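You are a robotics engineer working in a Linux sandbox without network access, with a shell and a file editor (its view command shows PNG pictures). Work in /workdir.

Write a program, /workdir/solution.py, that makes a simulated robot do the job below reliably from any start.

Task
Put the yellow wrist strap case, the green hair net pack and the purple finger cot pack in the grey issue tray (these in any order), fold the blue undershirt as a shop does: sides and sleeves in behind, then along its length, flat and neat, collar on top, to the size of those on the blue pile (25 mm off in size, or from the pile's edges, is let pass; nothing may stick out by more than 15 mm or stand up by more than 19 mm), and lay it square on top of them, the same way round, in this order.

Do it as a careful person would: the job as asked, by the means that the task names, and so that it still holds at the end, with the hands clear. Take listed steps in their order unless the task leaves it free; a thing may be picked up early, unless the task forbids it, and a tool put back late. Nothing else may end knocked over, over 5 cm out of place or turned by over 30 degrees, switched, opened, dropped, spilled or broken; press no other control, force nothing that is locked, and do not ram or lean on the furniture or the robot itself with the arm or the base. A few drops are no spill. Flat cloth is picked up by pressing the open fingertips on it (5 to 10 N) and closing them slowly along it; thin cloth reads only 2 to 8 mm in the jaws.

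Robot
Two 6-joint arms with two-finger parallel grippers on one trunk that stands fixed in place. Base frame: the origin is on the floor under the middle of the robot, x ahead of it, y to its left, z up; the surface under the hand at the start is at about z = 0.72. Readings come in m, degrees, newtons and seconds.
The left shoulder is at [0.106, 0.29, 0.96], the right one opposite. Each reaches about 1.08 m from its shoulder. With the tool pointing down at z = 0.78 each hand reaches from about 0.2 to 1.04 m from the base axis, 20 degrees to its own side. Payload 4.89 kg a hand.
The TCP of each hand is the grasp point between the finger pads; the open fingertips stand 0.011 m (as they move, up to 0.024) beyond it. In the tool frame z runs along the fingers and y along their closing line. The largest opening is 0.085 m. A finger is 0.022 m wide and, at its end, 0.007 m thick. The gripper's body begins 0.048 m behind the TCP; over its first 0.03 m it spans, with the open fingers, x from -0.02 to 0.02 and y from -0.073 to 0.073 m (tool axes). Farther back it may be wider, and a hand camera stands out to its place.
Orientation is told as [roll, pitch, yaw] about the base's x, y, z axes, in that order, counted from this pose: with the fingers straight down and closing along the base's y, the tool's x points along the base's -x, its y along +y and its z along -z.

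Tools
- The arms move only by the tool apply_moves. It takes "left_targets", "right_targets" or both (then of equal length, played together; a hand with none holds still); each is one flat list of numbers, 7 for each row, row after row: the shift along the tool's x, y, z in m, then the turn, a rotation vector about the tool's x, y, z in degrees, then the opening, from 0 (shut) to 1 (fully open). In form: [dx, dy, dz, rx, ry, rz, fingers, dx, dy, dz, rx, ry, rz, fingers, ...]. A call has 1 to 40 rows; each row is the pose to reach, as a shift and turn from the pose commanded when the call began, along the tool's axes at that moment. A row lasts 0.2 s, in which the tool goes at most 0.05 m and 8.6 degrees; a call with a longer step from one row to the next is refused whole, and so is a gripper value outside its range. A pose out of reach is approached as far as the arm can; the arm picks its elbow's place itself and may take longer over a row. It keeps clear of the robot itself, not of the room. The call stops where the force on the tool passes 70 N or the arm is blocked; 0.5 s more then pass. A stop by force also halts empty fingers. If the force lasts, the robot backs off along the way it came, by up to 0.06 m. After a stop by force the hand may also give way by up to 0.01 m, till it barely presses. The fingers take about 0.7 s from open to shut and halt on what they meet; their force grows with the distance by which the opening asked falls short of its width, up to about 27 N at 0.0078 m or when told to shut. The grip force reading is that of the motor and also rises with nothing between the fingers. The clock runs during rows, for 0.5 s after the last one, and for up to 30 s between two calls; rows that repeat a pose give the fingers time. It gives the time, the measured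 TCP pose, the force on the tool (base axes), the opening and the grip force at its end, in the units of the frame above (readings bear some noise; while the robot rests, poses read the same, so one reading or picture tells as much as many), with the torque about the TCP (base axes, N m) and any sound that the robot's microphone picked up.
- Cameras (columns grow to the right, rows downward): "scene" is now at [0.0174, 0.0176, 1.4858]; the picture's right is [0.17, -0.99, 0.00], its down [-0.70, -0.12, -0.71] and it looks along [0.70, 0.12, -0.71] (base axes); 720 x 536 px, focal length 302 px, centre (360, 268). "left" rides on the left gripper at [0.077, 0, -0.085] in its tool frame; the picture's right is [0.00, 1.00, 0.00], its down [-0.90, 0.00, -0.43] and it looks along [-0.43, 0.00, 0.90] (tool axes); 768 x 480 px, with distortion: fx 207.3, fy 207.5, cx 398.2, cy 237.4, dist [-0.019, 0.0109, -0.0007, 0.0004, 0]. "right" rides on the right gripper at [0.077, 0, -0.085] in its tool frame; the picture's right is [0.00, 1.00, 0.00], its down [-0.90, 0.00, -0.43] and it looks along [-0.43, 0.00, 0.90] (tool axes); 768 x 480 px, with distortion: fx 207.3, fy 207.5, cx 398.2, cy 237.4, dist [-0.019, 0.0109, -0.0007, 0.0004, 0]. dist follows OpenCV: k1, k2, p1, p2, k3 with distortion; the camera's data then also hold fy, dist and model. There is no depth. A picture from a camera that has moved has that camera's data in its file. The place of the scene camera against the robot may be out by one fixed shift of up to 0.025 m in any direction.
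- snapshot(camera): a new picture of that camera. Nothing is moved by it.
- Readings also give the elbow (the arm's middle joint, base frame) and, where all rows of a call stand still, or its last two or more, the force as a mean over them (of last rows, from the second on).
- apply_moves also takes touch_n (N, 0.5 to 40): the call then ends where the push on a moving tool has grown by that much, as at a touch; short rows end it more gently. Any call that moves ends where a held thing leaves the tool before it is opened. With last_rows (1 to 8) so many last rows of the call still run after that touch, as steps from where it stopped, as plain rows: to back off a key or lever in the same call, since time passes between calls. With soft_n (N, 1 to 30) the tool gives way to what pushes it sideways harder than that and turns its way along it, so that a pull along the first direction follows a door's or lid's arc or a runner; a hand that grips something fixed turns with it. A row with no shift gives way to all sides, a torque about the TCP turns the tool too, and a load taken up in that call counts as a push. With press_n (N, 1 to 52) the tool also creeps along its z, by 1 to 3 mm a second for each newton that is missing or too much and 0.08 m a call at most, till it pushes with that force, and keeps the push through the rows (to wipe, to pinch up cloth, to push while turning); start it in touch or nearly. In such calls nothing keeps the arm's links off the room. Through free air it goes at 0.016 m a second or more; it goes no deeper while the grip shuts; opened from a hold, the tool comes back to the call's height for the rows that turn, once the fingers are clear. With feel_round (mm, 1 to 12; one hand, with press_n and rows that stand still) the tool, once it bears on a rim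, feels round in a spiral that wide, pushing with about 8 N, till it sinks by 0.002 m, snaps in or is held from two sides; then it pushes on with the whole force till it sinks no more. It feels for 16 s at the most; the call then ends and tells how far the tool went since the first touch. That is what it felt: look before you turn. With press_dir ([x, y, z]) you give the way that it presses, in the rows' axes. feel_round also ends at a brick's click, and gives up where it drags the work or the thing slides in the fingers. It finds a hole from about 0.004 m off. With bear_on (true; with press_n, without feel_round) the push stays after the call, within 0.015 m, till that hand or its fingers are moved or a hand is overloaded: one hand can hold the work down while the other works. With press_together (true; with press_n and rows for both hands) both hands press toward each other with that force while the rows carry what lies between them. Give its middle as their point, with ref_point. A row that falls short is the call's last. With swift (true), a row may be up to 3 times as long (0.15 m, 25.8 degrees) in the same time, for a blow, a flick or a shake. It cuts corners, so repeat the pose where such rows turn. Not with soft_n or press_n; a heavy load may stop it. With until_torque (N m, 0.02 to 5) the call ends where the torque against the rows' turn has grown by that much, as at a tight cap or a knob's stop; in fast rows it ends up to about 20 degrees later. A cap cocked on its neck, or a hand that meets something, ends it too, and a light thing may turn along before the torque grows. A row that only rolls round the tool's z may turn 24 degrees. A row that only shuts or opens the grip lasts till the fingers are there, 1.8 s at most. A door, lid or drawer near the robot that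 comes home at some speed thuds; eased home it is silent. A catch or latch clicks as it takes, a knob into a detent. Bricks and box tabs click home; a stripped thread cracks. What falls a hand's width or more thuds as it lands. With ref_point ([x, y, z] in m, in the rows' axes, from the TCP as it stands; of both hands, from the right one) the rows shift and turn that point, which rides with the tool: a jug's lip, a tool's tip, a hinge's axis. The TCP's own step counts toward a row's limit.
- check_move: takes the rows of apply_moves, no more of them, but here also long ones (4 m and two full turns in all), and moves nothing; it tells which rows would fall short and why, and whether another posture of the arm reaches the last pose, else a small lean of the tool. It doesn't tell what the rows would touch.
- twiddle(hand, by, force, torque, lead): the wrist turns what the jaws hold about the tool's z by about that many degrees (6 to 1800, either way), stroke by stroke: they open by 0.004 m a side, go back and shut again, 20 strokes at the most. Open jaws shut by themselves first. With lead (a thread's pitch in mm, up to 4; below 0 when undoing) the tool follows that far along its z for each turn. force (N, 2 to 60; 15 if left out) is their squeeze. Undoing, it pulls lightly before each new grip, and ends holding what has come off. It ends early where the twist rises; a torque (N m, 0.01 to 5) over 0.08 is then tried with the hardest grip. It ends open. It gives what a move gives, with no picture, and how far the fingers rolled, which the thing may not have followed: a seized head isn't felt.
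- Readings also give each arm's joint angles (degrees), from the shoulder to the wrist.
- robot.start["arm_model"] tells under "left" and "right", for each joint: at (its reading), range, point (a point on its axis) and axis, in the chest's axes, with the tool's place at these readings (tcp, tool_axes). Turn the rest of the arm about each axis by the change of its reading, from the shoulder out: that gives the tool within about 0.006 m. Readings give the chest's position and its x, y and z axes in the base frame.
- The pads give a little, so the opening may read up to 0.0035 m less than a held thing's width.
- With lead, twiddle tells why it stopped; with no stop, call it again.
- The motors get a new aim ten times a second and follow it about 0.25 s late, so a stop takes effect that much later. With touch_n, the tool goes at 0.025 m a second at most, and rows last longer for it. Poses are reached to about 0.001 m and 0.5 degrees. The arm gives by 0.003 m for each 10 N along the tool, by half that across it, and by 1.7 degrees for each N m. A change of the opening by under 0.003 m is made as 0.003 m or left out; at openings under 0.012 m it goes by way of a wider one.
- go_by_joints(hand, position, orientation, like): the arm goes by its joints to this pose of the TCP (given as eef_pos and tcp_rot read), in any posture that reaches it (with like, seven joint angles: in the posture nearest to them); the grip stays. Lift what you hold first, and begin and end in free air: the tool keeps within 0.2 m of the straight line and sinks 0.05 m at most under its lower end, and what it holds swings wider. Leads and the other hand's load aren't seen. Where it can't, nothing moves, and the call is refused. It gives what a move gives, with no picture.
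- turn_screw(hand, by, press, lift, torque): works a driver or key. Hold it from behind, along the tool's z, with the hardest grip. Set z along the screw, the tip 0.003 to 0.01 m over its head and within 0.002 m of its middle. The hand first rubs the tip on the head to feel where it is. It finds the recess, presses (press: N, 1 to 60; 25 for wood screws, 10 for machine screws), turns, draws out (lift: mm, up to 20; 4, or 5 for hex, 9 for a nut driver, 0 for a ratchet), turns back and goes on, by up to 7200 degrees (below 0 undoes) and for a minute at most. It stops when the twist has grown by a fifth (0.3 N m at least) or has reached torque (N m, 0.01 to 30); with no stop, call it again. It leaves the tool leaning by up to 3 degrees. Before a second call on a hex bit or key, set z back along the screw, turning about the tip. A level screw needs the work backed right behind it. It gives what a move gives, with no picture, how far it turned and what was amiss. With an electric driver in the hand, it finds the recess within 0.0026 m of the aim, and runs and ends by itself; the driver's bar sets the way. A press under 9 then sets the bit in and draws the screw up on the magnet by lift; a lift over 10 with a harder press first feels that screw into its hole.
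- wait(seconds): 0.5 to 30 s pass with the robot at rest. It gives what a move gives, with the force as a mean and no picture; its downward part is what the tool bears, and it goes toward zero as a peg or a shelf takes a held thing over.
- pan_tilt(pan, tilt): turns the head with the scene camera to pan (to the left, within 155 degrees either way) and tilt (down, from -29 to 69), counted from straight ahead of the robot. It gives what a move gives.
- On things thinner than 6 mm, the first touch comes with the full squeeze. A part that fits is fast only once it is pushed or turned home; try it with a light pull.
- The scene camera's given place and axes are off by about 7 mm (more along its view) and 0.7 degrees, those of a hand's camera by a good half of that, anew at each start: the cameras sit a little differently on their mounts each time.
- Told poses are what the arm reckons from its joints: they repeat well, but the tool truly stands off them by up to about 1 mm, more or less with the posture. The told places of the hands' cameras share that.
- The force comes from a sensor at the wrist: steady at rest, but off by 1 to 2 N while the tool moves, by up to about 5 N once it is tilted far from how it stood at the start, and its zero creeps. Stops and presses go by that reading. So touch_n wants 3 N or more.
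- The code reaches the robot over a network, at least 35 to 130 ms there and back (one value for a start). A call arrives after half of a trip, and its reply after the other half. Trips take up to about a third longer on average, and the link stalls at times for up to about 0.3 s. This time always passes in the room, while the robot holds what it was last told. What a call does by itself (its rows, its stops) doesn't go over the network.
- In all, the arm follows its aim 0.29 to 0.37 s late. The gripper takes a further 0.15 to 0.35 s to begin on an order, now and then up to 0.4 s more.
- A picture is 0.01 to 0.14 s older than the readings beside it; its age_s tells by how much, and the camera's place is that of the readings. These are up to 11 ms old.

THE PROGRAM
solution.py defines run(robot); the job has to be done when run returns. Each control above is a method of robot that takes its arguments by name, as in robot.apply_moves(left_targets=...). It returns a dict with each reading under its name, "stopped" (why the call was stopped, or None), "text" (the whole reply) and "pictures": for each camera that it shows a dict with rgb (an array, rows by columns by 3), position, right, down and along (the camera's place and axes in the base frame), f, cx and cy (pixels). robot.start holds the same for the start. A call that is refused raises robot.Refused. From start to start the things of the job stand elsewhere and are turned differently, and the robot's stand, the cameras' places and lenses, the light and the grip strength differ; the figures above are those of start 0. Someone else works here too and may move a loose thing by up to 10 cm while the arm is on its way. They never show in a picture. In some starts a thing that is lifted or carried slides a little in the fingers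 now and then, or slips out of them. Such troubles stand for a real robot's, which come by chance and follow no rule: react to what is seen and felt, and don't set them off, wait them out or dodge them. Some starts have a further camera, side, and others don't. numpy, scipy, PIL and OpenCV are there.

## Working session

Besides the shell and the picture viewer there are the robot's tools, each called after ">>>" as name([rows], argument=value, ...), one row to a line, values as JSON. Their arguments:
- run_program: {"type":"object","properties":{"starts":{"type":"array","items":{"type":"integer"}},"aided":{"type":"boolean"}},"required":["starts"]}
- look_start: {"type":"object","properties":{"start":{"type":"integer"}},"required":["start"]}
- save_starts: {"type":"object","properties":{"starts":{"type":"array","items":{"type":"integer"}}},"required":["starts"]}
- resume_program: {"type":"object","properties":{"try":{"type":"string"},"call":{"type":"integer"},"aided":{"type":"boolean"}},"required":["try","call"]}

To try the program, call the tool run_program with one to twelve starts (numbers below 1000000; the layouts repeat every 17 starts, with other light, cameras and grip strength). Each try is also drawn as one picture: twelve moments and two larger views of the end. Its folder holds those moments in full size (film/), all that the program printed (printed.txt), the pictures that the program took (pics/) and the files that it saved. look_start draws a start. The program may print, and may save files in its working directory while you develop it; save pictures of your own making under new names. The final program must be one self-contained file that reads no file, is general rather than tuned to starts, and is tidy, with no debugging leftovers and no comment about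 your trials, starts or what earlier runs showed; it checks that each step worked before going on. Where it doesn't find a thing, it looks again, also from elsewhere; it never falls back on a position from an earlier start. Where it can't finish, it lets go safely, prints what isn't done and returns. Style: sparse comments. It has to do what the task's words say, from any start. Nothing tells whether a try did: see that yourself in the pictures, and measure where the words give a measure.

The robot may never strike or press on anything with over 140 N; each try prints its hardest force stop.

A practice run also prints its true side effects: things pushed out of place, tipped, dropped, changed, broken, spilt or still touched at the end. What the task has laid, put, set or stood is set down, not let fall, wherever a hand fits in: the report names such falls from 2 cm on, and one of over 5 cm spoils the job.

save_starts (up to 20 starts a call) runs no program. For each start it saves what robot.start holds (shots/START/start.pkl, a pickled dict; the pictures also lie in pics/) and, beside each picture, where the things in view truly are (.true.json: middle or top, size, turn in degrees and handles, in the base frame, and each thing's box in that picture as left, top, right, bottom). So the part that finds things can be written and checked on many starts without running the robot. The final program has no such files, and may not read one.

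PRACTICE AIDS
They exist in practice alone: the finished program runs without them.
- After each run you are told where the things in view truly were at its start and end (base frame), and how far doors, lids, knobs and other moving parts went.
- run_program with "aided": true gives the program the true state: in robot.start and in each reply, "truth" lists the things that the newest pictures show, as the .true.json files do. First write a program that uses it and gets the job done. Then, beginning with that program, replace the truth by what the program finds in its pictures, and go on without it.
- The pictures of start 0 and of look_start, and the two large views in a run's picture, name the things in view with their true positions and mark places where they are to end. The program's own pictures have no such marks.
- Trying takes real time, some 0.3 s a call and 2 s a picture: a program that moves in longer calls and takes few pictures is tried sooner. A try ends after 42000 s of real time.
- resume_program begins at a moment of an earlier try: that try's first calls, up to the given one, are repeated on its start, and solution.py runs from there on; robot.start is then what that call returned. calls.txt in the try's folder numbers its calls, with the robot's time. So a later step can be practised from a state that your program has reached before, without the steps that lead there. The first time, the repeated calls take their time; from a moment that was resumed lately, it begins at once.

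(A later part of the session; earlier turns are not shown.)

```bash
cd /workdir; cat parts/e_cloth.py parts/g_run.py parts/dbg.py
```

```text
# ---------------------------------------------------------------- handling cloth

PRESS, GIVE = 8.0, 0.0003
FINGERTIP = 0.024
EXTRA_TILTS = sorted(itertools.product(itertools.product((0, -12, 12, -26, 26), repeat=2), repeat=2), key=norm)


def retried(step):
    """Repeats a step whose grip finds no cloth."""
    def attempt(*args):
        for _ in range(2):
            with contextlib.suppress(Missed):
                return step(*args)
        return step(*args)
    return attempt


class Hands:
    """Picks up, carries and lets go of cloth. Points are those of the fingertips."""

    def __init__(self, arms):
        self.arms = arms

    def tip(self, hand):
        pose = self.arms.pose(hand)
        return pose.p + FINGERTIP * pose.axes[:, 2]

    def span(self):
        return norm(self.tip("left") - self.tip("right"))

    def yaw(self, hand):
        return self.arms.pose(hand).yaw()

    def eased(self, hand, tip, axes, width):
        """The pose with the fingertips there that leans the least from these axes, or None."""
        outward = at(direction(self.arms.bearing(hand, tip)), 0)
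        for lean in sorted(range(-48, 91, 3), key=abs):
            leaning = turn(np.cross(outward, UP), lean) @ axes
            pose = Pose(tip - FINGERTIP * leaning[:, 2], leaning, width)
            if leaning[2, 2] < tip[2] - 0.5 and all(self.arms.reaches(hand, pose.but(by=m * outward)) for m in SPAN * 0.012):
                return pose
        return None

    def carrying(self, hand, tip, yaw, tilt=(0.0, 0.0), width=0.0):
        """`tilt` tips the fingers that way by that many degrees, as far as the walls allow."""
        for aside in (0, 15, 30, 45) if np.abs(self.arms.walls - tip[1]).min() < 0.4 else (0,):
            lean = np.add(tilt, [0, aside * SIDE[hand]])
            pose = self.eased(hand, np.array(tip), turn(at(-across(lean), 0), norm(lean)) @ tool(yaw), width)
            if pose:
                return pose
        return None

    def haul(self, goals, speed=0.24):
        """Queues straight moves, raised where they pass the tray or the pile."""
        arms = self.arms
        if None in goals.values():
            raise Trouble("the hands do not reach far enough to handle the shirt")
        arms.level()
        first = len(arms.queue["left"])
        arms.go(goals, speed)
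        for hand in goals:
            arms.queue[hand][first:] = map(self.raised, arms.queue[hand][first:])

    def raised(self, pose):
        return pose.but(by=max(0.0, self.arms.overlap(pose, 1.5) + 0.004) * UP)

    def carry(self, left, right, speed=0.24, tilt=0.0, splay=0.0):
        """Moves both hands, their jaws square to the line between them, tipped forward and inward."""
        line, best = heading(np.subtract(right, left)), (-math.inf, {"left": None})

        @functools.cache
        def option(hand, extra):
            tip, inward = left if hand == "left" else right, at(SIDE[hand] * direction(line), 0)
            attitude = (self.yaw(hand) + wrap(line - self.yaw(hand), 90),
                        np.broadcast_to(tilt, 2)[HANDS.index(hand)] * direction(line + 90) + splay * inward[:2] + extra)
            pose = self.carrying(hand, tip, *attitude)
            if pose and pose.axes[:, 2] @ inward > 0:
                pose = self.carrying(hand, tip + FINGERTIP * (pose.axes[:, 2] @ inward) * inward, *attitude)
            return pose and self.raised(pose)

        for extras in EXTRA_TILTS:
            poses = {h: option(h, extra) for h, extra in zip(HANDS, extras)}
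            if all(poses.values()):
                best = max(best, (self.arms.gap(poses, False), poses), key=lambda b: b[0])
            if best[0] > 0.025:
                break
        self.haul(best[1], speed)

    def free(self, hand, pose):
        return self.arms.reaches(hand, pose.but(by=-0.01 * UP)) and self.arms.overlap(pose) < 0.008

    def touching(self, hand, xy, yaw, width, floor=0.0):
        for spin, lean in itertools.product((0, 25, -25, 50, -50, 90, -90), (0, 10, -10, 20, -20, 30, -30, 40, -40)):
            axes = tool(yaw + spin, lean)
            pose = Pose(at(xy - 0.02 * axes[:2, 2], floor - 0.0005 + tip_drop(axes, width)), axes, width)
            if self.free(hand, pose) and self.arms.reaches(hand, pose.but(by=0.085 * UP)):
                return pose
        raise Trouble(f"the {hand} hand cannot get at the cloth at {np.round(xy, 2)}")

    def descend(self, poses):
        arms = self.arms
        arms.go({h: pose.but(by=0.008 * UP) for h, pose in poses.items()}, 0.16)
        arms.go(poses)

    def press(self, poses):
        """Sets the open fingertips down; gives the poses in which they press hard enough."""
        arms = self.arms
        arms.travel({h: pose.but(by=0.085 * UP) for h, pose in poses.items()})
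        self.descend(poses)
        for _ in range(5):
            arms.play()
            missing = {h: PRESS - arms.force(h)[2] for h in poses}
            pressed = {h: arms.pose(h).but(by=-GIVE * missing[h] * UP) for h in poses}
            if max(missing.values()) < 3:
                break
            arms.go(pressed)
        return pressed

    def pinch(self, poses):
        """Presses the open fingertips on flat cloth and shuts them along it."""
        arms, pressed = self.arms, self.press(poses)
        for part in (0.8, 0.5, 0.0) if max(pose.width for pose in poses.values()) > 0.052 else (0.0,):
            for hand, pose in pressed.items():
                rise = tip_drop(pose.axes, pose.width * part) - tip_drop(pose.axes, pose.width)
                arms.move(hand, pose.p + rise * UP, width=pose.width * part)
        self.check_grip(poses, poses)

    def slide(self, hand, xy, way, yaw, floor):
        """Slides what lies under the open fingertips."""
        arms = self.arms
        arms.go(self.press({hand: self.touching(hand, xy, yaw, 0.07, floor)}))
        arms.move(hand, by=at(way, 0), speed=0.1)
        arms.play(press_n=PRESS, press_dir=(-UP @ arms.pose(hand).axes).tolist())
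        arms.move(hand, by=0.06 * UP, speed=0.2)

    def scooping(self, hand, corner, headings, depth=0.04, thickness=0.005, floor=0.0):
        """Ways in which one fingertip stays on the cloth while the other sweeps its corner up against it."""
        ways = []
        for rank, inward in enumerate(headings):
            for lean in (0, 10, -10, 20, -20):
                poses = []
                for width in np.linspace(depth + 0.012, 0.7 * thickness, 5):
                    tilt = math.degrees(math.asin(min(thickness / width, 0.57)))
                    cos, sin = direction(tilt)
                    axes = turn(at(direction(inward - 90), 0), tilt) @ tool(wrap(inward + 90, 180), lean)
                    middle = at(corner + direction(inward) * (depth - width * cos / 2),
                                floor - 0.0015 + (0.007 + width / 2) * sin + 0.011 * abs(axes[2, 0]))
                    poses.append(Pose(middle - tip_drop(TOOL_DOWN, width) * axes[:, 2], axes, width))
                upright = self.carrying(hand, middle + 0.006 * UP, poses[0].yaw(), lean * direction(poses[0].yaw()))
                if upright and all(self.free(hand, pose) for pose in poses):
                    poses[-1].width = 0.0
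                    ways.append((abs(lean) + 12 * rank, [poses[0].but(by=0.07 * UP)] + poses + [upright]))
        if not ways:
            raise Trouble(f"the {hand} hand cannot get at the corner at {np.round(corner, 2)}")
        return ways

    def scoop(self, options):
        """One hand after the other scoops and stands upright again, in ways that leave room between the arms."""
        arms = self.arms

        def cost(choice):
            poses, gap = {h: arms.pose(h) for h in HANDS} | {h: way[0] for h, (_, way) in zip(options, choice)}, 0.03
            for hand, (_, way) in zip(options, choice):
                for poses[hand] in (way[0], *way[-2:]):
                    gap = min(gap, arms.gap(poses, False))
            return sum(rank for rank, _ in choice) - 2000 * gap

        ways = {h: way for h, (_, way) in zip(options, min(itertools.product(*options.values()), key=cost))}
        arms.travel({h: way[0] for h, way in ways.items()})
        for hand, way in ways.items():
            self.descend({hand: way[1]})
            arms.level(1)
            for pose in way[2:-1]:
                arms.go({hand: pose}, rows=2)
            self.check_grip([hand], ways)
            arms.go({hand: way[-1]}, 0.2)
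            arms.level()

    def holds(self, hand):
        return self.arms.pose(hand).width == 0 and self.arms.width(hand) >= 0.0008

    def check(self, hands=HANDS):
        """Runs what is queued, and makes sure that these hands hold cloth."""
        arms = self.arms
        stopped = arms.play()
        if max(map(arms.width, hands)) > 0.012:
            arms.level(2)
            arms.play()
        if stopped or not all(map(self.holds, hands)):
            raise Trouble("a move was stopped" if stopped else "the cloth is not in the jaws")

    def check_grip(self, hands, to_open):
        try:
            self.check(hands)
        except Trouble as trouble:
            self.release(to_open)
            raise Missed(trouble) from None

    def stretch(self, least, most):
        """Draws the hands apart till the cloth between them is taut; gives its length."""
        for _ in range(2):
            line = self.tip("left") - self.tip("right")
            self.check()
            step = unit(line) * (most - norm(line)) / 2
            self.arms.go({h: self.arms.pose(h).but(by=step * SIDE[h]) for h in HANDS}, 0.2)
            self.arms.play(touch_n=3)
            if self.span() > least:
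                return self.span()
        raise Trouble("the hands do not hold the shirt by its ends")

    def tension(self):
        return (self.arms.force("right") - self.arms.force("left")) @ unit(self.tip("left") - self.tip("right")) / 2

    def glide(self, ways, width, speed):
        """Shifts the fingertips as far as they reach; the hands keep their attitude where they can."""
        def goal(hand, way):
            for tip in np.linspace(self.tip(hand) + way, self.tip(hand), 5):
                pose = (self.eased(hand, tip, self.arms.pose(hand).axes, width)
                        or self.carrying(hand, tip, self.yaw(hand), width=width))
                if pose:
                    return pose
            return None

        self.haul({h: goal(h, way) for h, way in ways.items()}, speed)

    def release(self, hands=HANDS):
        """Opens, draws the fingers out from under the cloth and lifts them."""
        arms = self.arms
        arms.level()
        arms.go({h: arms.pose(h).but(width=0.035, by=0.012 * abs(arms.pose(h).axes[2, 1]) * UP) for h in hands})
        self.glide({h: at(-0.05 * arms.pose(h).axes[:, 2], 0.008) for h in hands}, 0.035, 0.15)
        self.glide({h: 0.075 * UP for h in hands}, 0.035, 0.24)
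        arms.level()

    def wipe_off(self, hands, way):
        """Lets go of an edge and strokes it flat with the inner fingers."""
        arms = self.arms
        arms.go({h: arms.pose(h).but(width=arms.width(h) + 0.01) for h in hands})
        self.glide({h: way for h in hands}, 0.028, 0.08)
        self.release(hands)


# ---------------------------------------------------------------- the job

class Job:
    def __init__(self, robot):
        self.robot, self.bench, self.packs = robot, Bench(robot), None

    def attempt(self, step, what):
        try:
            step()
            self.bench.arms.play()
            return True
        except (Trouble, self.robot.Refused) as trouble:
            print(f"Not done: {what} ({trouble}).")
            self.bench.arms.clear()
            return False

    def stow_packs(self):
        self.bench.find_table()
        self.bench.find_pile()
        self.packs = Packs(self.bench)
        self.packs.stow()

    def move_tray(self, place):
        if place and not self.packs.move_tray(place):
            raise Trouble("the tray does not follow the hand")
        self.withdraw()

    def withdraw(self):
        """Sets down what a hand still holds, and takes both hands away."""
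        arms = self.bench.arms
        for hand in HANDS:
            if arms.squeezes(hand):
                arms.move(hand, at(arms.pose(hand).p, 0.03), speed=0.2)
                arms.play(touch_n=4)
                arms.move(hand, width=arms.width(hand) + 0.01)
            arms.move(hand, by=max(0.0, 0.15 - arms.pose(hand).p[2]) * UP)
        arms.travel({hand: self.bench.resting(hand) for hand in HANDS})

    def do(self):
        if self.attempt(self.stow_packs, "the packs into the tray, and so the undershirt too"):
            self.attempt(lambda: self.move_tray(self.packs.parking()), "the tray out of the undershirt's way")
            shirt = Shirt(self.bench)
            if not self.attempt(shirt.fold_and_lay, "the undershirt folded and laid on the pile"):
                self.attempt(shirt.put_down, "the undershirt back on the table")
            self.attempt(lambda: self.move_tray(self.packs.home), "the tray back in its place")
        if self.bench.left_end:
            self.attempt(self.withdraw, "the hands back at rest")


def run(robot):
    Job(robot).do()


import time as _time, pickle as _pickle, traceback as _tb
def _log(*a): print(*a, file=open('log.txt', 'a'))
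STRICT = True
class Spy:
    def __init__(s, robot):
        s.r = robot; s.start = robot.start; s.t0 = _time.time(); s.n = 0; s.shirt = None; s.things = {}; s.bench = None; s.Refused = robot.Refused; s.k = 0
        s.note(robot.start); print('wall', _time.strftime('%H:%M:%S'))
    def note(s, r):
        for t in r.get('truth') or []:
            s.things[t['name']] = t
            if t['name'] == 'blue undershirt': s.shirt = t
    def keys(s): return s.bench.arms.local(s.shirt['own_corners'] + [s.shirt['neck']])
    def state(s):
        b = s.bench; a = b.arms; bx = lambda q: q and [*map(float, q.xy), float(q.yaw), float(q.length), float(q.width), float(q.height)]
        return dict(origin=a.origin.tolist(), frame=a.frame.tolist(), left_end=b.left_end and float(b.left_end), tray=bx(b.tray), pile=bx(b.pile), shift={h: np.array(v).tolist() for h, v in b.mount.items()})
    def __getattr__(s, name):
        def call(**kw):
            l = getattr(s.r, name)(**kw); s.note(l); a = s.bench.arms; s.n += name != 'snapshot'
            head = f"#{s.n} [{_time.time()-s.t0:.0f}s t={l.get('time_s')}]"
            if name == 'snapshot':
                s.k += 1; p = dict(l['pictures'][kw['camera']]); cv2.imwrite(f'v{s.k:03d}.png', np.array(p.pop('rgb'))[..., ::-1])
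                _pickle.dump(dict(pic=p, name=kw['camera'], reading={k: v for k, v in a.reading.items() if k != 'pictures'}, truth=l.get('truth'), **s.state()), open(f'v{s.k:03d}.pkl', 'wb'))
                t = [t for t in l.get('truth') or [] if t['name'] == 'blue undershirt']
                _log(f'  snap v{s.k:03d}', kw['camera'], *([np.round(s.keys(), 3).tolist(), 'top', t[0]['top_z']] if t else []), *['P%.3f,%.3f,%d' % (*a.local(q['centre'])[:2], q['yaw']) for q in l.get('truth') or [] if q['name'].startswith('folded')])
            else:
                hs = [h for h in HANDS if h + '_targets' in kw]
                _log(head, name if name != 'apply_moves' else len(kw[hs[0] + '_targets']) // 7, *[f'{k}={v}' for k, v in kw.items() if 'targets' not in k and k not in ('swift', 'press_dir')],
                      *[f"|{h[0]} {np.round(a.local(l[h+'_eef_pos']),3).tolist()} F{np.round(l[h+'_wrist_force'] @ a.frame, 1).tolist()} w{l[h+'_gripper_width']}".replace(', ', ',') for h in hs], ('STOP ' + l['stopped'][10:70]) if l['stopped'] else '')
            if STRICT and l.get('stopped') and 'touch_n' not in kw and 'held thing' not in l['stopped']: raise RuntimeError(l['stopped'] + str([l[h + k] for h in HANDS for k in ('_joint angles', '_eef_pos', '_tcp_rot')]))
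            return l
        return call
def restore(b, robot, d):
    b.robot, b.arms = robot, Arms(robot); a = b.arms; a.set_frame(np.array(d['origin']), np.array(d['frame'])); b.left_end = d['left_end']; a.walls = np.array([-1.412, 0.012]) + d['left_end'] if d['left_end'] else a.walls
    b.mount = {h: list(np.array(v).reshape(-1, 3)) for h, v in d['shift'].items()}; b.tray, b.pile = [d[k] and Box(*d[k]) for k in ('tray', 'pile')]
    for h in HANDS:
        if a.width(h) < 0.02 and a.reading[h + '_finger_force'] > 2: a.sent[h].width = 0.0
    return b
def begin(robot, state=None):
    if robot.start['time_s'] > 1: state = STATES[min(STATES, key=lambda t: abs(t - robot.start['time_s']))]
    r = Spy(robot); r.bench = restore(Bench.__new__(Bench), r, state) if state else Bench(r); return r.bench
def logged(f):
    def run(robot):
        try: f(robot)
        except Exception: _log('FAIL', *[f'{q.name}:{q.lineno}' for q in _tb.extract_tb(__import__('sys').exc_info()[2])], _tb.format_exc().splitlines()[-1])
    return run
_play = Arms.play
def _spyplay(s, **kw):
    q = {h: list(s.queue[h]) or [s.sent[h]] for h in HANDS}
    try: return _play(s, **kw)
    except Trouble:
        n = max(map(len, q.values())); P = [{h: q[h][min(i, len(q[h]) - 1)] for h in HANDS} for i in range(n)]; G = [s.gap(p) for p in P]; i = int(np.argmin(G))
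        _log('gaps', np.round(G, 2).tolist(), *[(h, np.round(p.p, 3), np.round(p.axes[:, 2], 2), s.links(h, p.p, p.axes) is not None, round(s.roll(h, p))) for h, p in P[i].items()]); raise
Arms.play = _spyplay
_slide = Packs.slide
def _spyslide(s, *a):
    v = _slide(s, *a); _log('slide', v.round(4)); return v
Packs.slide = _spyslide
_survey = Shirt.survey
def _spysurvey(s):
    try: return _survey(s)
    finally: _log('SURVEY', s.bench.robot.k)
Shirt.survey = _spysurvey
def PEEK(s): pass
```

```bash
cd /workdir; cat parts/d_bench.py
```

```text
# ---------------------------------------------------------------- the bench

EYE = np.array([0.077, 0.0, -0.085])
LOOK_LEANS = (10, -5, 20, 30, 40, 50)
TRAY_LEANS = (0, 15, 28, 38, 46)


class Bench:
    """Finds the table, the tray and the pile, and points the cameras."""

    def __init__(self, robot):
        self.robot, self.arms = robot, Arms(robot)
        self.mount = {h: [Camera(self.arms, h, robot.start["pictures"][h]).mount_error()] for h in HANDS}
        self.left_end = self.tray = self.pile = None

    def look(self, name, **window):
        picture = self.robot.snapshot(camera=name)["pictures"][name]
        return View(Camera(self.arms, name, picture, *self.mount.get(name, ())), **window)

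    def calibrate(self, hand, xy, height=0.4):
        """Finds the tilt of a hand's camera from two pictures of one place, taken a third of a turn apart."""
        arms, maps = self.arms, []
        turns = [tool(arms.bearing(hand, xy) + spin) for spin in (-60, 60)]
        poses = [Pose(at(xy, height) - axes @ EYE, axes, JAW) for axes in turns]
        if not all(arms.reaches(hand, pose) for pose in poses):
            return
        for pose in poses:
            arms.travel({hand: pose})
            arms.level(1)
            arms.play()
            view = self.look(hand, x=xy[0] + SPAN * 0.18, y=xy[1] + SPAN * 0.18, step=0.001)
            maps.append(np.float32(ndimage.gaussian_laplace(view.light, 3) * ~grown(~view.seen, 12)))
        moved = (np.array(cv2.minMaxLoc(cv2.matchTemplate(maps[0], maps[1][25:-25, 25:-25], cv2.TM_CCORR))[3]) - 25) / 1000
        error = turns[1][:, :2] @ np.linalg.solve((turns[0] - turns[1])[:2, :2], moved)
        spin, camera = np.cross(UP, error) / pose.p[2], view.camera
        self.mount[hand] = [self.mount[hand][0] + camera.axes @ np.cross(spin, camera.eye - pose.p), camera.axes @ spin]

    def vantage(self, hand, xy, height=0.44, leans=LOOK_LEANS, other=None):
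        """A pose from which the hand's camera has xy in the part of its picture that is free of fingers."""
        arms = self.arms
        for lean in leans:
            for yaw in (0, arms.bearing(hand, xy)):
                axes = tool(yaw, lean)
                eye = at(xy - direction(yaw) * height * math.tan(math.radians(lean + 10)), height)
                pose = Pose(eye - axes @ EYE, axes, JAW)
                if arms.reaches(hand, pose) and arms.gap({hand: pose, OTHER[hand]: other or arms.pose(OTHER[hand])}, False) > 0.018:
                    return pose
        raise Trouble(f"the {hand} camera cannot be brought to look at {np.round(xy, 2)}")

    def look_at(self, hand, xy, height=0.44, leans=LOOK_LEANS, alone=False, **window):
        """Looks with a hand's camera; with `alone`, the other hand goes out of the way."""
        goals = {OTHER[hand]: self.resting(OTHER[hand])} if alone else {}
        goals[hand] = self.vantage(hand, np.array(xy), height, leans, goals.get(OTHER[hand]))
        self.arms.travel(goals)
        self.arms.level(1)
        self.arms.play()
        return self.look(hand, **window)

    def resting(self, hand):
        base = self.arms.base[hand][:2]
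        way = np.array([0.1, self.left_end - (0.25 if hand == "left" else 1.15)]) - base
        xy = base + unit(way) * np.clip(norm(way), 0.45, 0.55)
        return Pose(at(xy, 0.33), tool(heading(way), 10), JAW)

    def find_table(self):
        arms = self.arms
        for name in ("right", "left", "scene"):
            view = self.look(name, x=(-0.1, 1.1), y=(-0.9, 0.7))
            strength, angle, depth = find_edge(view, np.arange(-70, 70, 0.5))
            if strength > 12:
                break
        else:
            raise Trouble("the table's edge is not to be seen")
        arms.set_frame(arms.origin + at(direction(angle) * depth, 0), turn(UP, angle))
        self.find_ends(("right", "scene", "left"), (0.3, 0.9))

    def find_ends(self, names, y):
        strength, _, offset = max(find_edge(self.look(name, x=(0.0, 0.6), y=y), [-90]) for name in names)
        if strength < 3:
            raise Trouble("the table's left end is not to be seen")
        self.left_end, self.arms.walls = -offset, WALL_GAP * SPAN - offset - [TABLE_WIDTH, 0]

    def find_pile(self):
        arms = self.arms
        arms.travel({"left": self.resting("left")})
        for xy in ([0.3, self.left_end - 1.0], [0.4, self.left_end - 1.1], [0.35, self.left_end - 0.8]):
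            pile = find_pile(self.look_at("right", xy, 0.55), 0.05)
            if pile:
                break
        else:
            raise Trouble("the pile is not to be seen")
        axes = tool(arms.bearing("right", pile.xy))
        arms.travel({"right": Pose(at(pile.point(-0.05, 0), 0.12), axes, 0.03)})
        arms.play()
        arms.move("right", by=-0.09 * UP, speed=0.2)
        arms.play(touch_n=3)
        pile.height = arms.measured("right").p[2] - tip_drop(axes, 0.03)
        arms.move("right", by=0.06 * UP)
        self.pile = pile
        self.calibrate("right", pile.point(-0.1, 0.07))
        self.calibrate("left", np.array([min(0.1, arms.base["left"][0] + 0.75), self.left_end - 0.29]))
        self.find_ends(["left"], self.left_end + SPAN * 0.08)
        self.measure_pile()

    def measure_pile(self):
        for height in (0.44, 0.55):
            pile = find_pile(self.look_at("right", self.pile.xy + [0.06, 0], height, alone=True), self.pile.height, self.pile)
            if pile:
                self.pile = pile
                return
        raise Trouble("the pile cannot be measured")


# ---------------------------------------------------------------- packs

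class Packs:
    """Puts the three packs in the tray."""

    def __init__(self, bench):
        self.bench, self.arms = bench, bench.arms
        self.area = np.array([0.28, bench.left_end - 0.27])
        self.hand = min(HANDS, key=lambda h: norm(self.area - self.arms.base[h][:2]))
        self.found, self.home = {}, None

    def take_stock(self):
        """Finds the tray and the packs that are not in it, or that lie in the way of the others there."""
        bench, tray, stowed, astray, self.found = self.bench, None, set(), {}, {}
        for offset, height in (([0, 0], 0.46), ([0.15, 0], 0.36), ([-0.1, 0], 0.33), ([0.05, -0.15], 0.4)):
            view = bench.look_at(self.hand, self.area + offset, height, y=(bench.left_end - 0.8, bench.left_end))
            tray = find_tray(view) or tray
            for colour in set(PACKS) - stowed:
                if tray and (view.mask(colour) & (tray.outside(view.before(view.grid, 0.03)) < -0.008)).sum() > 60:
                    stowed.add(colour)
                pack = find_pack(view, colour)
                if pack and tray and tray.outside(pack.corners()).max() > 0.01:
                    self.found[colour] = pack
                elif pack and tray and norm(pack.xy - self.slot(colour, tray)) > 0.015:
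                    astray[colour] = pack
            missing = [colour + " pack" for colour in PACKS if colour not in stowed | set(self.found)]
            if not missing:
                bench.tray, self.found = tray, self.found and (astray or self.found)
                return
        raise Trouble("not to be seen: " + (", ".join(missing) if tray else "the tray"))

    def stow(self):
        bench, other = self.bench, OTHER[self.hand]
        self.arms.travel({other: bench.vantage(other, self.area - [0, 0.45]) if other == "right" else bench.resting(other)})
        for _ in range(14):
            self.take_stock()
            if not self.found:
                return
            self.measure_tray()
            ready = [colour for colour in self.found if self.plan(colour)]
            if ready:
                self.carry(max(ready, key=self.room))
            elif not self.bring_tray_near():
                raise Trouble("a pack or its place in the tray is out of reach")
        raise Trouble("the packs do not stay in the tray")

    def room(self, colour):
        """Free space for the fingers beside a pack."""
        pack = self.found[colour]
        others = [box for name, box in self.found.items() if name != colour]
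        sides = [pack.point(a, b) for a in SPAN * 0.015 for b in SPAN * pack.width / 2]
        return min(np.abs(box.outside(sides)).min() for box in others + [self.bench.tray])

    def slot(self, colour, tray):
        """The widest pack lies in the tray's near half, the others side by side behind it."""
        return tray.point(*{"yellow": (-0.048, 0.005), "green": (0.046, 0.0262), "purple": (0.047, -0.0312)}[colour])

    @staticmethod
    def hold(xy, yaw, lean, width, cant=0.0):
        axes = turn(at(direction(yaw), 0), cant) @ tool(yaw, lean)
        return Pose(at(xy, 0.019 + abs(cant) / 4000) - 0.012 * axes[:, 2], axes, width)

    def within_reach(self, pose):
        return all(self.arms.reaches(self.hand, pose.but(by=UP * z)) for z in (-0.01, 0.1))

    def plan(self, colour):
        """The grip's yaw and cant at the pack, its yaw at the tray and its lean; None if there is none."""
        pack, tray = self.found[colour], self.bench.tray
        for cant, lean in itertools.product((0, 12, -12), (0, 12, -12, 22, -25, -35)):
            options = []
            for pick, place in itertools.product((pack.yaw, pack.yaw + 180), (tray.yaw, tray.yaw + 180)):
                poses = [self.hold(pack.xy, pick, lean, JAW, cant), self.hold(self.slot(colour, tray), place, lean, JAW)]
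                rolls = [self.arms.roll(self.hand, pose) for pose in poses]
                if all(map(self.within_reach, poses)):
                    options.append((abs(rolls[0] - rolls[1]) + abs(rolls[0]) / 2, pick, cant, place, lean))
            if options:
                return min(options)[1:]
        return None

    def pick(self, colour):
        arms, hand = self.arms, self.hand
        for _ in range(3):
            pack, plan = self.found[colour], self.plan(colour)
            if not plan:
                return None
            yaw, cant, place, lean = plan
            pose = self.hold(pack.xy, yaw, lean, JAW, cant)
            arms.travel({hand: pose.but(by=-0.085 * pose.axes[:, 2])})
            arms.level(1)
            arms.play()
            view = self.bench.look(hand, x=pack.xy[0] + SPAN * 0.17, y=pack.xy[1] + SPAN * 0.17, step=0.001)
            seen = find_pack(view, colour)
            if not seen:
                return None
            self.found[colour] = seen
            if norm(seen.xy - pack.xy) < 0.015 and abs(wrap(seen.yaw - yaw, 180)) < 12:
                break
        else:
            return None
        opening = min(JAW, seen.width + 2 * np.clip(self.room(colour) - 0.014, 0.005, 0.012))
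        pose = self.hold(seen.xy, yaw + wrap(seen.yaw - yaw, 180), lean, opening, cant)
        arms.go({hand: pose.but(by=0.028 * UP)}, 0.2, rows=3)
        arms.play()
        arms.go({hand: pose}, 0.2)
        if arms.play(touch_n=6):
            arms.move(hand, by=0.05 * UP)
            return self.nudge(colour)
        arms.move(hand, width=seen.width - 0.004)
        arms.move(hand, rows=1)
        arms.play()
        return (place, lean) if arms.squeezes(hand) else self.let_go(opening)

    def let_go(self, opening):
        self.arms.move(self.hand, width=opening)
        self.arms.move(self.hand, rows=1)
        self.arms.move(self.hand, by=0.06 * UP, speed=0.15)
        self.arms.play()

    def carry(self, colour):
        arms, hand, bench = self.arms, self.hand, self.bench
        grip = self.pick(colour)
        if not grip:
            return
        origin, opening = arms.pose(hand), arms.width(hand) + 0.007
        goal = self.hold(self.slot(colour, bench.tray), *grip, origin.width).but(by=TRAY_FLOOR * UP)
        arms.move(hand, by=0.046 * UP, speed=0.15)
        for place in (goal, origin):
            arms.move(hand, rows=1)
            arms.go({hand: place.but(at(place.p, origin.p[2] + 0.046))}, 0.24)
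            if arms.play() or not arms.squeezes(hand):
                break
            if place is goal and self.tray_moved():
                continue
            arms.move(hand, by=at(-self.slide(colour, place), 0))
            arms.move(hand, at(arms.pose(hand).p, place.p[2] + 0.005), speed=0.2)
            if not arms.play(touch_n=3):
                arms.move(hand, by=-0.005 * UP)
                break
            if place is origin or arms.pose(hand).p[2] < place.p[2] + 0.02:
                arms.move(hand, by=-0.003 * UP)
                break
            arms.move(hand, at(place.p, origin.p[2] + 0.046))
        self.let_go(opening)

    def slide(self, colour, place):
        """How far the pack that hangs over its place has slid in the fingers."""
        pack, xy, along = self.found[colour], (place.p + 0.012 * place.axes[:, 2])[:2], unit(place.axes[:2, 0])
        view = self.bench.look(self.hand, x=xy[0] + SPAN * 0.1, y=xy[1] + SPAN * 0.1, step=0.001, floor=0.046)
        seen = view.grid[opened(view.mask(colour), 2)] @ along
        due = Box(*xy, heading(along), pack.length, pack.width, PACK_HEIGHT).shadow(view.eye) @ along
        return along * (np.clip(seen.max() - due.max(), -0.03, 0.03) if len(seen) else 0.0)

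    def nudge(self, colour):
        """Slides a pack that the fingers cannot get around, with their tips on its top."""
        arms, hand, pack, tray = self.arms, self.hand, self.found[colour], self.bench.tray
        others = [box for box in (*self.found.values(), tray) if box is not pack]
        way = pack.xy - min(others, key=lambda box: box.outside(pack.xy)).xy
        if tray.outside(pack.xy) < 0:
            way = self.slot(colour, tray) - pack.xy
        poses = [self.hold(pack.xy, arms.bearing(hand, pack.xy), lean, 0.012) for lean in (0, 15, 30)]
        pose = next((pose for pose in poses if arms.reaches(hand, pose.but(by=0.1 * UP))), poses[-1])
        arms.travel({hand: pose.but(by=0.07 * UP)})
        arms.play()
        arms.go({hand: pose.but(by=0.01 * UP)}, 0.2)
        if arms.play(touch_n=3):
            arms.move(hand, by=-0.001 * UP)
            arms.move(hand, by=at(unit(way) * min(norm(way), 0.03), 0), speed=0.05)
        arms.move(hand, by=0.05 * UP)

    def tray_moved(self):
        """Whether the other hand's camera sees bare table where the tray's floor should be."""
        tray = self.bench.tray
        view = self.bench.look(OTHER[self.hand], y=(tray.xy[1] - 0.6, tray.xy[1] + 0.2))
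        bare = opened(view.seen & (view.light > 0.8), 10)
        return (bare & (tray.outside(view.grid) < -0.005)).sum() * view.step ** 2 > 0.0015

    def rim(self, tray, lean):
        """The fingers astride the tray's right wall."""
        axes = tool(tray.yaw, lean)
        return Pose(at(tray.point(0.034 - tray.length / 2, 0.0015 - tray.width / 2), 0.012 + tip_drop(axes, 0)), axes, 0.028)

    def lean_for(self, *trays, leans=TRAY_LEANS):
        return next((lean for lean in leans
                     if all(self.arms.reaches(self.hand, self.rim(tray, lean).but(by=z * UP))
                            for tray in trays for z in (0, 0.06))), None)

    def bring_tray_near(self):
        tray = self.bench.tray
        spots = sorted(itertools.product(np.arange(0.3, 0.55, 0.01), self.bench.left_end - np.arange(0.14, 0.35, 0.02)),
                       key=lambda xy: norm(xy - tray.xy))
        for place in (tray.placed(xy, self.arms.bearing(self.hand, xy)) for xy in spots):
            clear = all(place.outside(pack.corners()).min() > 0.03 for pack in self.found.values())
            slots = [self.slot(colour, place) + 0.015 for colour in PACKS]
            if clear and all(self.within_reach(self.hold(xy, place.yaw, 22, JAW)) for xy in slots):
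                return self.move_tray(place)
        return False

    def parking(self):
        """A place for the tray that leaves the table's front part to the shirt."""
        tray = self.bench.tray
        places = (tray.placed([x, self.bench.left_end - 0.15], 0) for x in np.arange(0.66, tray.xy[0], -0.01))
        return next((place for place in places if self.lean_for(tray, place, leans=TRAY_LEANS[:-1]) is not None), tray)

    def measure_tray(self):
        bench, xy = self.bench, self.bench.tray.xy
        bench.tray = find_tray(bench.look_at(self.hand, xy, 0.3, x=(0.1, 0.79), y=xy[1] + SPAN * 0.25)) or bench.tray
        return bench.tray

    def move_tray(self, goal):
        arms, hand, bench = self.arms, self.hand, self.bench
        for _ in range(4):
            tray = self.measure_tray()
            lean = self.lean_for(tray, goal)
            if lean is None or norm(tray.xy - goal.xy) < 0.015 and abs(tray.yaw - goal.yaw) < 8:
                break
            pose = self.rim(tray, lean)
            arms.travel({hand: pose.but(by=0.06 * UP)})
            arms.go({hand: pose.but(by=0.03 * UP)}, 0.2)
            arms.play()
            arms.go({hand: pose}, 0.2)
            if not arms.play(touch_n=5):
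                arms.move(hand, width=0.0)
                arms.play()
            if 0.0008 < arms.width(hand) < 0.008:
                arms.go({hand: self.rim(goal, lean).but(width=0.0, by=0.001 * UP)}, 0.12)
                self.home, bench.tray = self.home or tray, goal
            self.let_go(pose.width)
        return norm(bench.tray.xy - goal.xy) < 0.03
```

```bash
cd /workdir; cat parts/b_see.py; cat dev/m0.py dev/m1.py dev/m2.py
```

```text
# ---------------------------------------------------------------- pictures

# Ranges of ln(B/R) and of ln(G/sqrt(RB)) after white balance.
HUES = {
    "blue": ((0.25, 1.3), (-0.16, 0.2)),
    "yellow": ((-9.0, -0.55), (0.05, 9.0)),
    "green": ((-0.4, 9.0), (0.24, 9.0)),
    "purple": ((0.0, 9.0), (-9.0, -0.22)),
}
PACKS = ("yellow", "green", "purple")
PACK_HEIGHT, TRAY_HEIGHT, TRAY_FLOOR = 0.028, 0.035, 0.004
TOP_SEAM = 0.33
BALL = np.vstack([CUBE / 3 ** 0.5, np.eye(3), -np.eye(3)]) * 1.2


def disc(radius):
    return cv2.getStructuringElement(cv2.MORPH_ELLIPSE, (2 * radius + 1,) * 2)


def grown(mask, radius):
    return cv2.dilate(mask.astype(np.uint8), disc(radius)) > 0


def opened(mask, radius):
    return cv2.morphologyEx(mask.astype(np.uint8), cv2.MORPH_OPEN, disc(radius)) > 0


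def blobs(mask, least):
    """The connected parts of at least that many pixels, the largest first."""
    count, labels, stats, _ = cv2.connectedComponentsWithStats(mask.astype(np.uint8))
    order = sorted(range(1, count), key=lambda i: -stats[i, cv2.CC_STAT_AREA])
    return [labels == i for i in order if stats[i, cv2.CC_STAT_AREA] >= least]


def border(mask):
    contours, _ = cv2.findContours(mask.astype(np.uint8), cv2.RETR_EXTERNAL, cv2.CHAIN_APPROX_NONE)
    return max(contours, key=cv2.contourArea)[:, 0]


def hull(points):
    return points[cv2.convexHull(points.astype(np.float32), returnPoints=False)[:, 0]]


def outside(polygon, points):
    """How far the points lie outside a convex, counter-clockwise polygon."""
    sides = np.roll(polygon, -1, axis=0) - polygon
    normals = sides[:, ::-1] * [1, -1] / np.linalg.norm(sides, axis=1, keepdims=True).clip(1e-9)
    return (points @ normals.T - (polygon * normals).sum(axis=1)).max(axis=-1)


class Box:
    """Stands on the table; its length runs along the heading `yaw`."""

    def __init__(self, x, y, yaw, length, width, height):
        self.xy, self.yaw, self.length, self.width, self.height = np.array([x, y]), yaw, length, width, height

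    @classmethod
    def around(cls, points, height):
        (x, y), (a, b), yaw = cv2.minAreaRect((points * 1000).astype(np.float32))
        return cls(x / 1000, y / 1000, wrap(yaw + 90 * (b > a), 180), max(a, b) / 1000, min(a, b) / 1000, height)

    def placed(self, xy, yaw):
        return Box(*xy, yaw, self.length, self.width, self.height)

    def point(self, along, aside):
        return self.xy + along * direction(self.yaw) + aside * direction(self.yaw + 90)

    def corners(self):
        return np.array([self.point(a * self.length / 2, b * self.width / 2) for a, b, _ in CUBE[:4]])

    def outside(self, points):
        return outside(self.corners(), np.asarray(points)[..., :2])

    def shadow(self, eye):
        """What the box hides of the table from that eye."""
        foot = self.corners()
        return hull(np.vstack([foot, eye[:2] + (foot - eye[:2]) * eye[2] / (eye[2] - self.height)]))


class Camera:
    """A picture and the place it was taken from; `shift` and `spin`, in the camera's axes, correct that place."""

    def __init__(self, arms, name, picture, shift=np.zeros(3), spin=np.zeros(3)):
        self.arms, self.name, self.picture = arms, name, picture
        self.rgb = cv2.GaussianBlur(np.float32(picture["rgb"]), (0, 0), 0.6) + 2
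        self.axes = np.array([picture[k] for k in ("right", "down", "along")]) @ arms.frame
        self.eye = arms.local(picture["position"]) + shift @ self.axes
        self.axes = Rotation.from_rotvec(spin).as_matrix().T @ self.axes

    def project(self, points):
        c = self.picture
        q = (points - np.float32(self.eye)) @ np.float32(self.axes.T)
        x, y = (np.clip(q[..., i] / q[..., 2].clip(0.003), -6, 6) for i in (0, 1))
        k1, k2, p1, p2, k3 = [0.0] * 5 if c.get("dist") is None else c["dist"]
        r = np.minimum(x * x + y * y, 6)
        x, y = x * k + 2 * p1 * x * y + p2 * (r + 2 * x * x), y * k + 2 * p2 * x * y + p1 * (r + 2 * y * y)
        return np.stack([c["f"] * x + c["cx"], (c.get("fy") or c["f"]) * y + c["cy"]], -1).astype(np.float32)

    def mount_error(self):
        """The shift that makes the outline of the hand's own open fingertips fit its picture."""
        pose = self.arms.measured(self.name)
        half, tip = pose.width / 2, tip_drop(TOOL_DOWN, pose.width)
        pad = np.array([[0.011, half + 0.007, tip], [0.011, half, tip], [-0.011, half, tip],
                        [-0.011, half, tip - 0.035]])
        rim = np.linspace(pad[:-1], pad[1:], 8, axis=1)[:, 1:-1]
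        rim = pose.p + np.vstack([rim, rim * [1, -1, 1]]) @ pose.axes.T
        sides = self.project(rim[:, -1]) - self.project(rim[:, 0])
        normals = np.array([across(unit(v)) * (1 if i < 3 else -1) for i, v in enumerate(sides)])
        slope = np.dstack(np.gradient(cv2.GaussianBlur(np.sqrt(self.rgb.max(axis=2)), (0, 0), 1.2))[::-1])
        best = np.zeros(3)
        for step in (0.0015, 0.0003):
            shifts = best + np.mgrid[-7:8, -7:8, -7:8].reshape(3, -1).T * step
            pixels = self.project(rim.reshape(-1, 3) - (shifts @ self.axes)[:, None])
            rise = cv2.remap(slope, pixels, None, cv2.INTER_LINEAR) * np.repeat(normals, rim.shape[1], axis=0)
            best = shifts[rise.sum(axis=(1, 2)).argmax()]
        return best

    def robot_mask(self):
        mask = np.zeros(self.rgb.shape[:2], np.uint8)
        solids = []
        for hand in HANDS:
            pose = self.arms.measured(hand)
            slack = 0.0 if hand == self.name else 0.008 if self.name in HANDS else 0.03
            solids += pose.solids(slack)
            balls = self.arms.balls(hand, pose)
            for ball in [] if balls is None else balls[:60 if hand == self.name else 90]:
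                solids.append(ball[:3] + BALL * (ball[3] + slack))
        for solid in solids:
            if (solid.mean(axis=0) - self.eye) @ self.axes[2] > 0.01:
                cv2.fillConvexPoly(mask, hull(self.project(solid)).astype(np.int32), 1)
        return mask


class View:
    """A picture, redrawn as a map of the table, or of the plane at the height `floor`."""

    def __init__(self, camera, x=(-0.1, 0.76), y=(-1.0, 0.8), step=0.002, floor=0.0):
        self.camera, self.eye, self.step = camera, camera.eye - floor * UP, step
        self.corner = np.array([x[0], y[0]])
        self.grid = np.stack(np.meshgrid(np.arange(*x, step), np.arange(*y, step)), -1).astype(np.float32)
        pixels = camera.project(np.insert(self.grid, 2, floor, axis=2))
        self.seen = cv2.remap(1 - camera.robot_mask(), pixels, None, cv2.INTER_NEAREST) > 0
        rgb = cv2.remap(camera.rgb, pixels, None, cv2.INTER_LINEAR, borderMode=cv2.BORDER_REPLICATE)
        bright = rgb[::4, ::4][self.seen[::4, ::4]]
        if len(bright) < 100:
            raise Trouble(f"the {camera.name} camera does not see the table")
        bright = bright[bright.min(axis=1) >= np.percentile(bright.min(axis=1), 65)]
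        self.rgb = rgb / np.median(bright, axis=0)
        red, green, blue = cv2.split(np.log(cv2.GaussianBlur(self.rgb, (0, 0), 0.7)))
        self.cool, self.verdant = blue - red, green - (red + blue) / 2
        self.light = self.rgb.mean(axis=2)

    def mask(self, colour):
        (a, b), (c, d) = HUES[colour]
        return self.seen & (a < self.cool) & (self.cool < b) & (c < self.verdant) & (self.verdant < d) & (self.light > 0.1)

    def sample(self, image, points):
        cells = (np.asarray(points) - self.corner) / self.step
        return ndimage.map_coordinates(np.float32(image), np.moveaxis(cells[..., ::-1], -1, 0), order=1)

    def behind(self, xy, height):
        """Where on the map a point at that height shows."""
        return self.eye[:2] + (xy - self.eye[:2]) / (1 - height / self.eye[2])

    def before(self, xy, height):
        return self.eye[:2] + (xy - self.eye[:2]) * (1 - height / self.eye[2])

    def outline(self, mask):
        """The mask's border on the table, and where it is a true edge of the thing."""
        cells = border(mask)
        return self.corner + cells * self.step, ~grown(~self.seen, 2)[cells[:, 1], cells[:, 0]]

    def covered_by(self, box, margin):
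        return outside(box.shadow(self.eye), self.grid) < margin

    def fit_box(self, mask, height):
        """The box whose outline the mask shows, and the misfit."""
        solid = cv2.fillConvexPoly(np.zeros(mask.shape, np.uint8), hull(np.argwhere(mask)[:, ::-1]), 1)
        points, true = self.outline((solid > 0) & self.seen)
        if true.mean() < 0.85:
            return None, math.inf
        guess = Box.around(self.before(points, height / 2), height)

        def misfit(values):
            return outside(Box(*values, height).shadow(self.eye), points[true][::2]) + self.step / 2

        fit = min((optimize.least_squares(misfit, start, loss="soft_l1", f_scale=0.002,
                                          x_scale=[1, 1, 1000, 1, 1], max_nfev=30)
                   for start in ([*guess.xy, guess.yaw + spin, guess.length, guess.width]
                                 for spin in (0, 45, 90, -45))), key=lambda fit: fit.cost)
        return Box.around(Box(*fit.x, height).corners(), height), float(np.abs(fit.fun).mean())

    def sharpen(self, box, image, reach):
        """Moves each side of the box's top to where the image rises most steeply outward."""
        offsets, fits = np.arange(-reach, reach, 0.0005), []
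        for yaw in box.yaw + np.arange(-5, 5.1, 0.5):
            strength, ends = 0.0, []
            for k, (size, span) in enumerate([(box.length, box.width), (box.width, box.length)] * 2):
                normal = direction(yaw + 90 * k)
                side = box.xy + np.linspace(-0.4, 0.4, 25)[:, None] * span * across(normal)
                points = self.behind(side + (size / 2 + offsets)[:, None, None] * normal, box.height)
                rise = ndimage.gaussian_filter1d(self.sample(image, points), 2, axis=0, order=1)
                rise = (rise * (self.sample(self.seen, points).min(axis=0) > 0.5)).mean(axis=1) - 1e-6 * np.abs(offsets)
                strength += rise.max()
                ends.append(size / 2 + offsets[rise.argmax()])
            xy = box.xy + (direction(yaw) * (ends[0] - ends[2]) + direction(yaw + 90) * (ends[1] - ends[3])) / 2
            fits.append((strength, Box(*xy, yaw, ends[0] + ends[2], ends[1] + ends[3], box.height)))
        return max(fits, key=lambda fit: fit[0])[1]


def find_edge(view, headings):
    """A table's edge: its strength, the heading of its inward normal and its offset along that."""
    things = grown(opened(view.mask("blue"), 2), 8)
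    level = cv2.GaussianBlur(np.where(view.seen & ~things, view.rgb.min(axis=2), np.nan), (0, 0), 1.2)
    slope = np.nan_to_num(np.stack(np.gradient(level)[::-1], -1))
    strong = np.linalg.norm(slope, axis=2) > 0.006
    points, slope = view.grid[strong], slope[strong]
    best = (0.0, None, None)
    for angle in headings:
        depth, rise = points @ direction(angle), slope @ direction(angle)
        votes = ndimage.gaussian_filter1d(np.histogram(depth, 2000, (-1, 1), weights=rise)[0], 3)
        best = max(best, (votes.max(), angle, votes.argmax() / 1000 - 0.9995), key=lambda b: b[0])
    return best


def find_pack(view, colour):
    mask = view.mask(colour) & (view.grid[..., 0] > (0.007 if colour == "green" else -0.05))
    for blob in blobs(grown(mask, 2), 0.0008 / view.step ** 2)[:3]:
        box, misfit = view.fit_box(blob & mask, PACK_HEIGHT)
        if misfit < 0.004 and 0.055 < box.length < 0.11 and 0.018 < box.width < 0.068:
            return box
    return None


def find_tray(view):
    table = cv2.medianBlur(np.uint8(np.where(view.seen & (view.grid[..., 0] > 0), view.light, 1).clip(0, 2) * 120), 151)
    dark = view.seen & (view.light * 120 < 0.6 * table) & (view.grid[..., 0] > 0.01)
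    for colour in HUES:
        dark &= ~grown(opened(view.mask(colour), 2), 8 if colour == "blue" else 2) & ~view.mask(colour)
    dark = opened(dark, 1)
    for blob in blobs(grown(dark, 3), 1500)[:5]:
        box, misfit = view.fit_box(blob & dark, TRAY_HEIGHT)
        if misfit < 0.006 and 0.17 < box.length < 0.26 and 0.11 < box.width < 0.18:
            return view.sharpen(box, np.log(np.minimum(view.rgb.max(axis=2), 0.85)), 0.02)
    return None


def find_pile(view, height, near=None):
    """The pile's top shirt, headed toward its collar."""
    blue = view.mask("blue") & (not near or view.covered_by(near, 0.03))
    fits = [view.fit_box(grown(blob, 4) & blue, height) for blob in blobs(opened(ndimage.binary_fill_holes(blue), 8), 10000)]
    box, misfit = min(fits + [(None, math.inf)], key=lambda fit: fit[1])
    if misfit > 0.004:
        return None
    rough = np.abs(ndimage.gaussian_laplace(view.light, 1.5))
    patch = np.mgrid[0.012:0.06:0.002, -0.06:0.06:0.002].reshape(2, -1).T
    ends = np.array([[box.point(end * (box.length / 2 - a), b) for a, b in patch] for end in (1, -1)])
    marks = view.sample(rough, view.behind(ends, height)).mean(axis=1)
    box.yaw = wrap(box.yaw + 180 * marks.argmax())
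    return box


class Outline:
    """The outline of the shirt on the table, clockwise."""

    def __init__(self, view, pile):
        parts = blobs(opened(view.mask("blue"), 1) & ~view.covered_by(pile, 0.014), 0.015 / view.step ** 2)
        if not parts:
            raise Trouble("the shirt is not to be seen")
        self.view, self.mask = view, ndimage.binary_fill_holes(parts[0])
        points, true = view.outline(self.mask)
        self.points = view.before(ndimage.gaussian_filter1d(points, 1, axis=0, mode="wrap"), 0.004)[true]
        if len(self.points) < 100:
            raise Trouble("the shirt is hidden")

    def extreme(self, angle):
        return self.points[(self.points @ direction(angle)).argmax()]

    def inward(self, point, radius=0.05):
        """The heading from a point of the outline into the cloth."""
        near = self.mask & (np.linalg.norm(self.view.grid - point, axis=2) < radius)
        return heading(self.view.grid[near].mean(axis=0) - point)

    def edge(self, point, angle):
        """Where the outline is last crossed on the way from a point along a heading."""
        way, offsets = direction(angle), self.points - point
        ahead = offsets[np.abs(offsets @ across(way)) < 0.005] @ way
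        if not len(ahead):
            raise Trouble("an edge of the shirt is not to be seen")
        return point + ahead.max() * way

    def inside(self, point, inward, depth):
        """The place that deep inside the edge which runs by the point."""
        return self.edge(point + 0.05 * inward, heading(-inward)) + depth * inward

    def shoulders(self):
        """The near and far corner beside the collar, once both sides are folded in."""
        top = self.extreme(90)[1]
        x = self.points[self.points[:, 1] > top - 0.1, 0].mean()
        upper, lower = (np.array([self.edge(np.array([x, y]), angle) for angle in (180, 0)]) for y in (top - 0.08, top - 0.19))
        along = unit((upper - lower).sum(axis=0))
        return upper + np.outer((self.points @ along).max() - 0.03 - upper @ along, along)

    def onward(self, angle):
        """The outline from its corner toward that heading on, and how far it has got from there."""
        points = np.roll(self.points, -(self.points @ direction(angle)).argmax(), axis=0)
        return points, np.maximum.accumulate(np.linalg.norm(points - points[0], axis=1))

    def is_hem(self, angle):
        """Whether a long straight edge begins at the corner toward that heading."""
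        points, reach = self.onward(angle)
        edge = points[reach < 0.42] - points[0]
        return reach[-1] > 0.42 and np.abs(edge @ across(unit(edge[-1]))).max() < 0.016

    def sleeve(self, angle):
        """The tip of the sleeve that points along the heading, and the end of its top seam at the neck."""
        points, reach = self.onward(angle)
        options = [i for i in np.flatnonzero(np.abs(reach - TOP_SEAM + 0.02) < 0.065) if i < len(points) - 12]
        if not options:
            raise Trouble("no sleeve lies spread out")
        neck = max(options, key=lambda i: (points[i] - points[i - 12]) @ across(unit(points[i + 12] - points[i - 12])))
        bulge = (points[:neck] - points[0]) @ across(unit(points[neck] - points[0]))
        if bulge.min() < -0.02 or bulge.max() > 0.05:
            raise Trouble("no sleeve lies spread out")
        return points[0], points[neck]


class Relief:
    """Heights over the pile's top, from pictures taken side by side; the cells run along and across the pile."""

    STEP = 0.00125

    def __init__(self, cameras, pile):
        self.cells = np.moveaxis(np.mgrid[-0.23:0.23:self.STEP, -0.19:0.19:self.STEP], 0, -1)
        xy = np.float32(pile.point(self.cells[..., :1], self.cells[..., 1:]))
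        blur = lambda image, sigma: cv2.GaussianBlur(image, (0, 0), sigma)
        layers = [np.dstack([np.log(np.float32(c.picture["rgb"]).mean(axis=2) + 2), 1 - c.robot_mask()]) for c in cameras]

        def likeness(height):
            grains = []
            for camera, layer in zip(cameras, layers):
                pixels = camera.project(np.insert(xy, 2, pile.height + height, axis=2))
                grey, seen = cv2.split(cv2.remap(layer, pixels, None, cv2.INTER_CUBIC))
                grain = (blur(grey, 0.8) - blur(grey, 3)) * (blur(seen, 3) > 0.99)
                grains.append(grain / np.sqrt(blur(grain ** 2, 3) + 1e-6))
            return blur(sum(a * b for a, b in itertools.combinations(grains, 2)), 5)

        heights = np.arange(-0.03, 0.08, 0.002)
        scores = ndimage.gaussian_filter1d(np.array([likeness(h) for h in heights]), 0.7, axis=0)
        self.height = heights[cv2.medianBlur(np.uint8(scores.argmax(axis=0)), 13)]
        self.cloth = (scores.max(axis=0) > 0.5) & (self.height > 0.005)
        for view in map(View, cameras):
            self.cloth &= view.sample(view.mask("blue") | ~view.seen, view.behind(xy, pile.height + self.height[..., None])) > 0.5
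        parts = blobs(opened(self.cloth, 4), 0.03 / self.STEP ** 2)
        if not parts:
            raise Trouble("the shirt is not to be seen on the pile")
        self.cloth = parts[0]
        grey = cv2.remap(layers[1][..., 0], cameras[1].project(np.dstack([xy, pile.height + self.height])), None, cv2.INTER_LINEAR)
        chest = (np.abs(self.cells - [-0.02, 0]) < [0.06, 0.08]).all(axis=2)
        self.printed = (cv2.morphologyEx(blur(grey, 1), cv2.MORPH_BLACKHAT, disc(12))[chest] > 0.2).mean() > 0.025

    def lumps(self, limit):
        """The places that stand higher than that, the highest first."""
        height, found = self.height * ~grown(~self.cloth, 4), []
        while height.max() > limit:
            found.append(self.cells[np.unravel_index(cv2.blur(height, (3, 3)).argmax(), height.shape)])
            height[np.linalg.norm(self.cells - found[-1], axis=2) < 0.045] = 0
        return found

    def bounds(self, part=True):
        """The cloth's least and greatest place along and across the pile."""
        return np.percentile(self.cells[self.cloth & part], (0.3, 99.7), axis=0)
STAGES=['trail','take_diagonal','take_neck','fold_far_side','fold_near_side','fold_length','lay_on_pile','smooth']
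def chain(robot,first,last='smooth',arg=None):
    s=Shirt(begin(robot))
    for n in STAGES[STAGES.index(first):STAGES.index(last)+1]: arg=getattr(s,n)(*([] if arg is None else [arg]))
    return s
def _stage(n,f):
    def g(s,*a):
        s.arms.play(); _log('STAGE',n,'t',s.arms.reading['time_s'],a[0].round(4).tolist() if n=='lay_on_pile' else None); return f(s,*a)
    return g
for _n in STAGES+['take_off_pile']: setattr(Shirt,_n,_stage(_n,getattr(Shirt,_n)))
_fal=Shirt.fold_and_lay
def _spyfal(s): _log('STATE',s.bench.robot.state()); return _fal(s)
Shirt.fold_and_lay=_spyfal
def _tinit(s,*a): _log('TROUBLE',type(s).__name__,*a,*[f'{q.name}:{q.lineno}' for q in _tb.extract_stack()[-5:-1]])
Trouble.__init__=_tinit
ROUNDS=2
@logged
def run(robot):
    r=Spy(robot); j=Job(r); r.bench=j.bench; j.do()
def PEEK(s): s.arms.play(); s.bench.look('scene')
@logged
def run(robot):
    t=round(robot.start['time_s'])
    if t==241:
        s=chain(robot,'lay_on_pile','lay_on_pile',np.array([[0.0493, 0.1548], [0.3225, 0.1359]])); s.survey()
        for k in (1,-1): s.stroke((0.02,0.04*k),(0.17,0.1*k))
        s.survey()
        for k in (1,-1): s.stroke((-0.05,0.01*k),(-0.08,0.125*k))
        s.push_pile_home(); s.survey()
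RUNS={'049_34':[240.6],'049_37':[225.6]}
```

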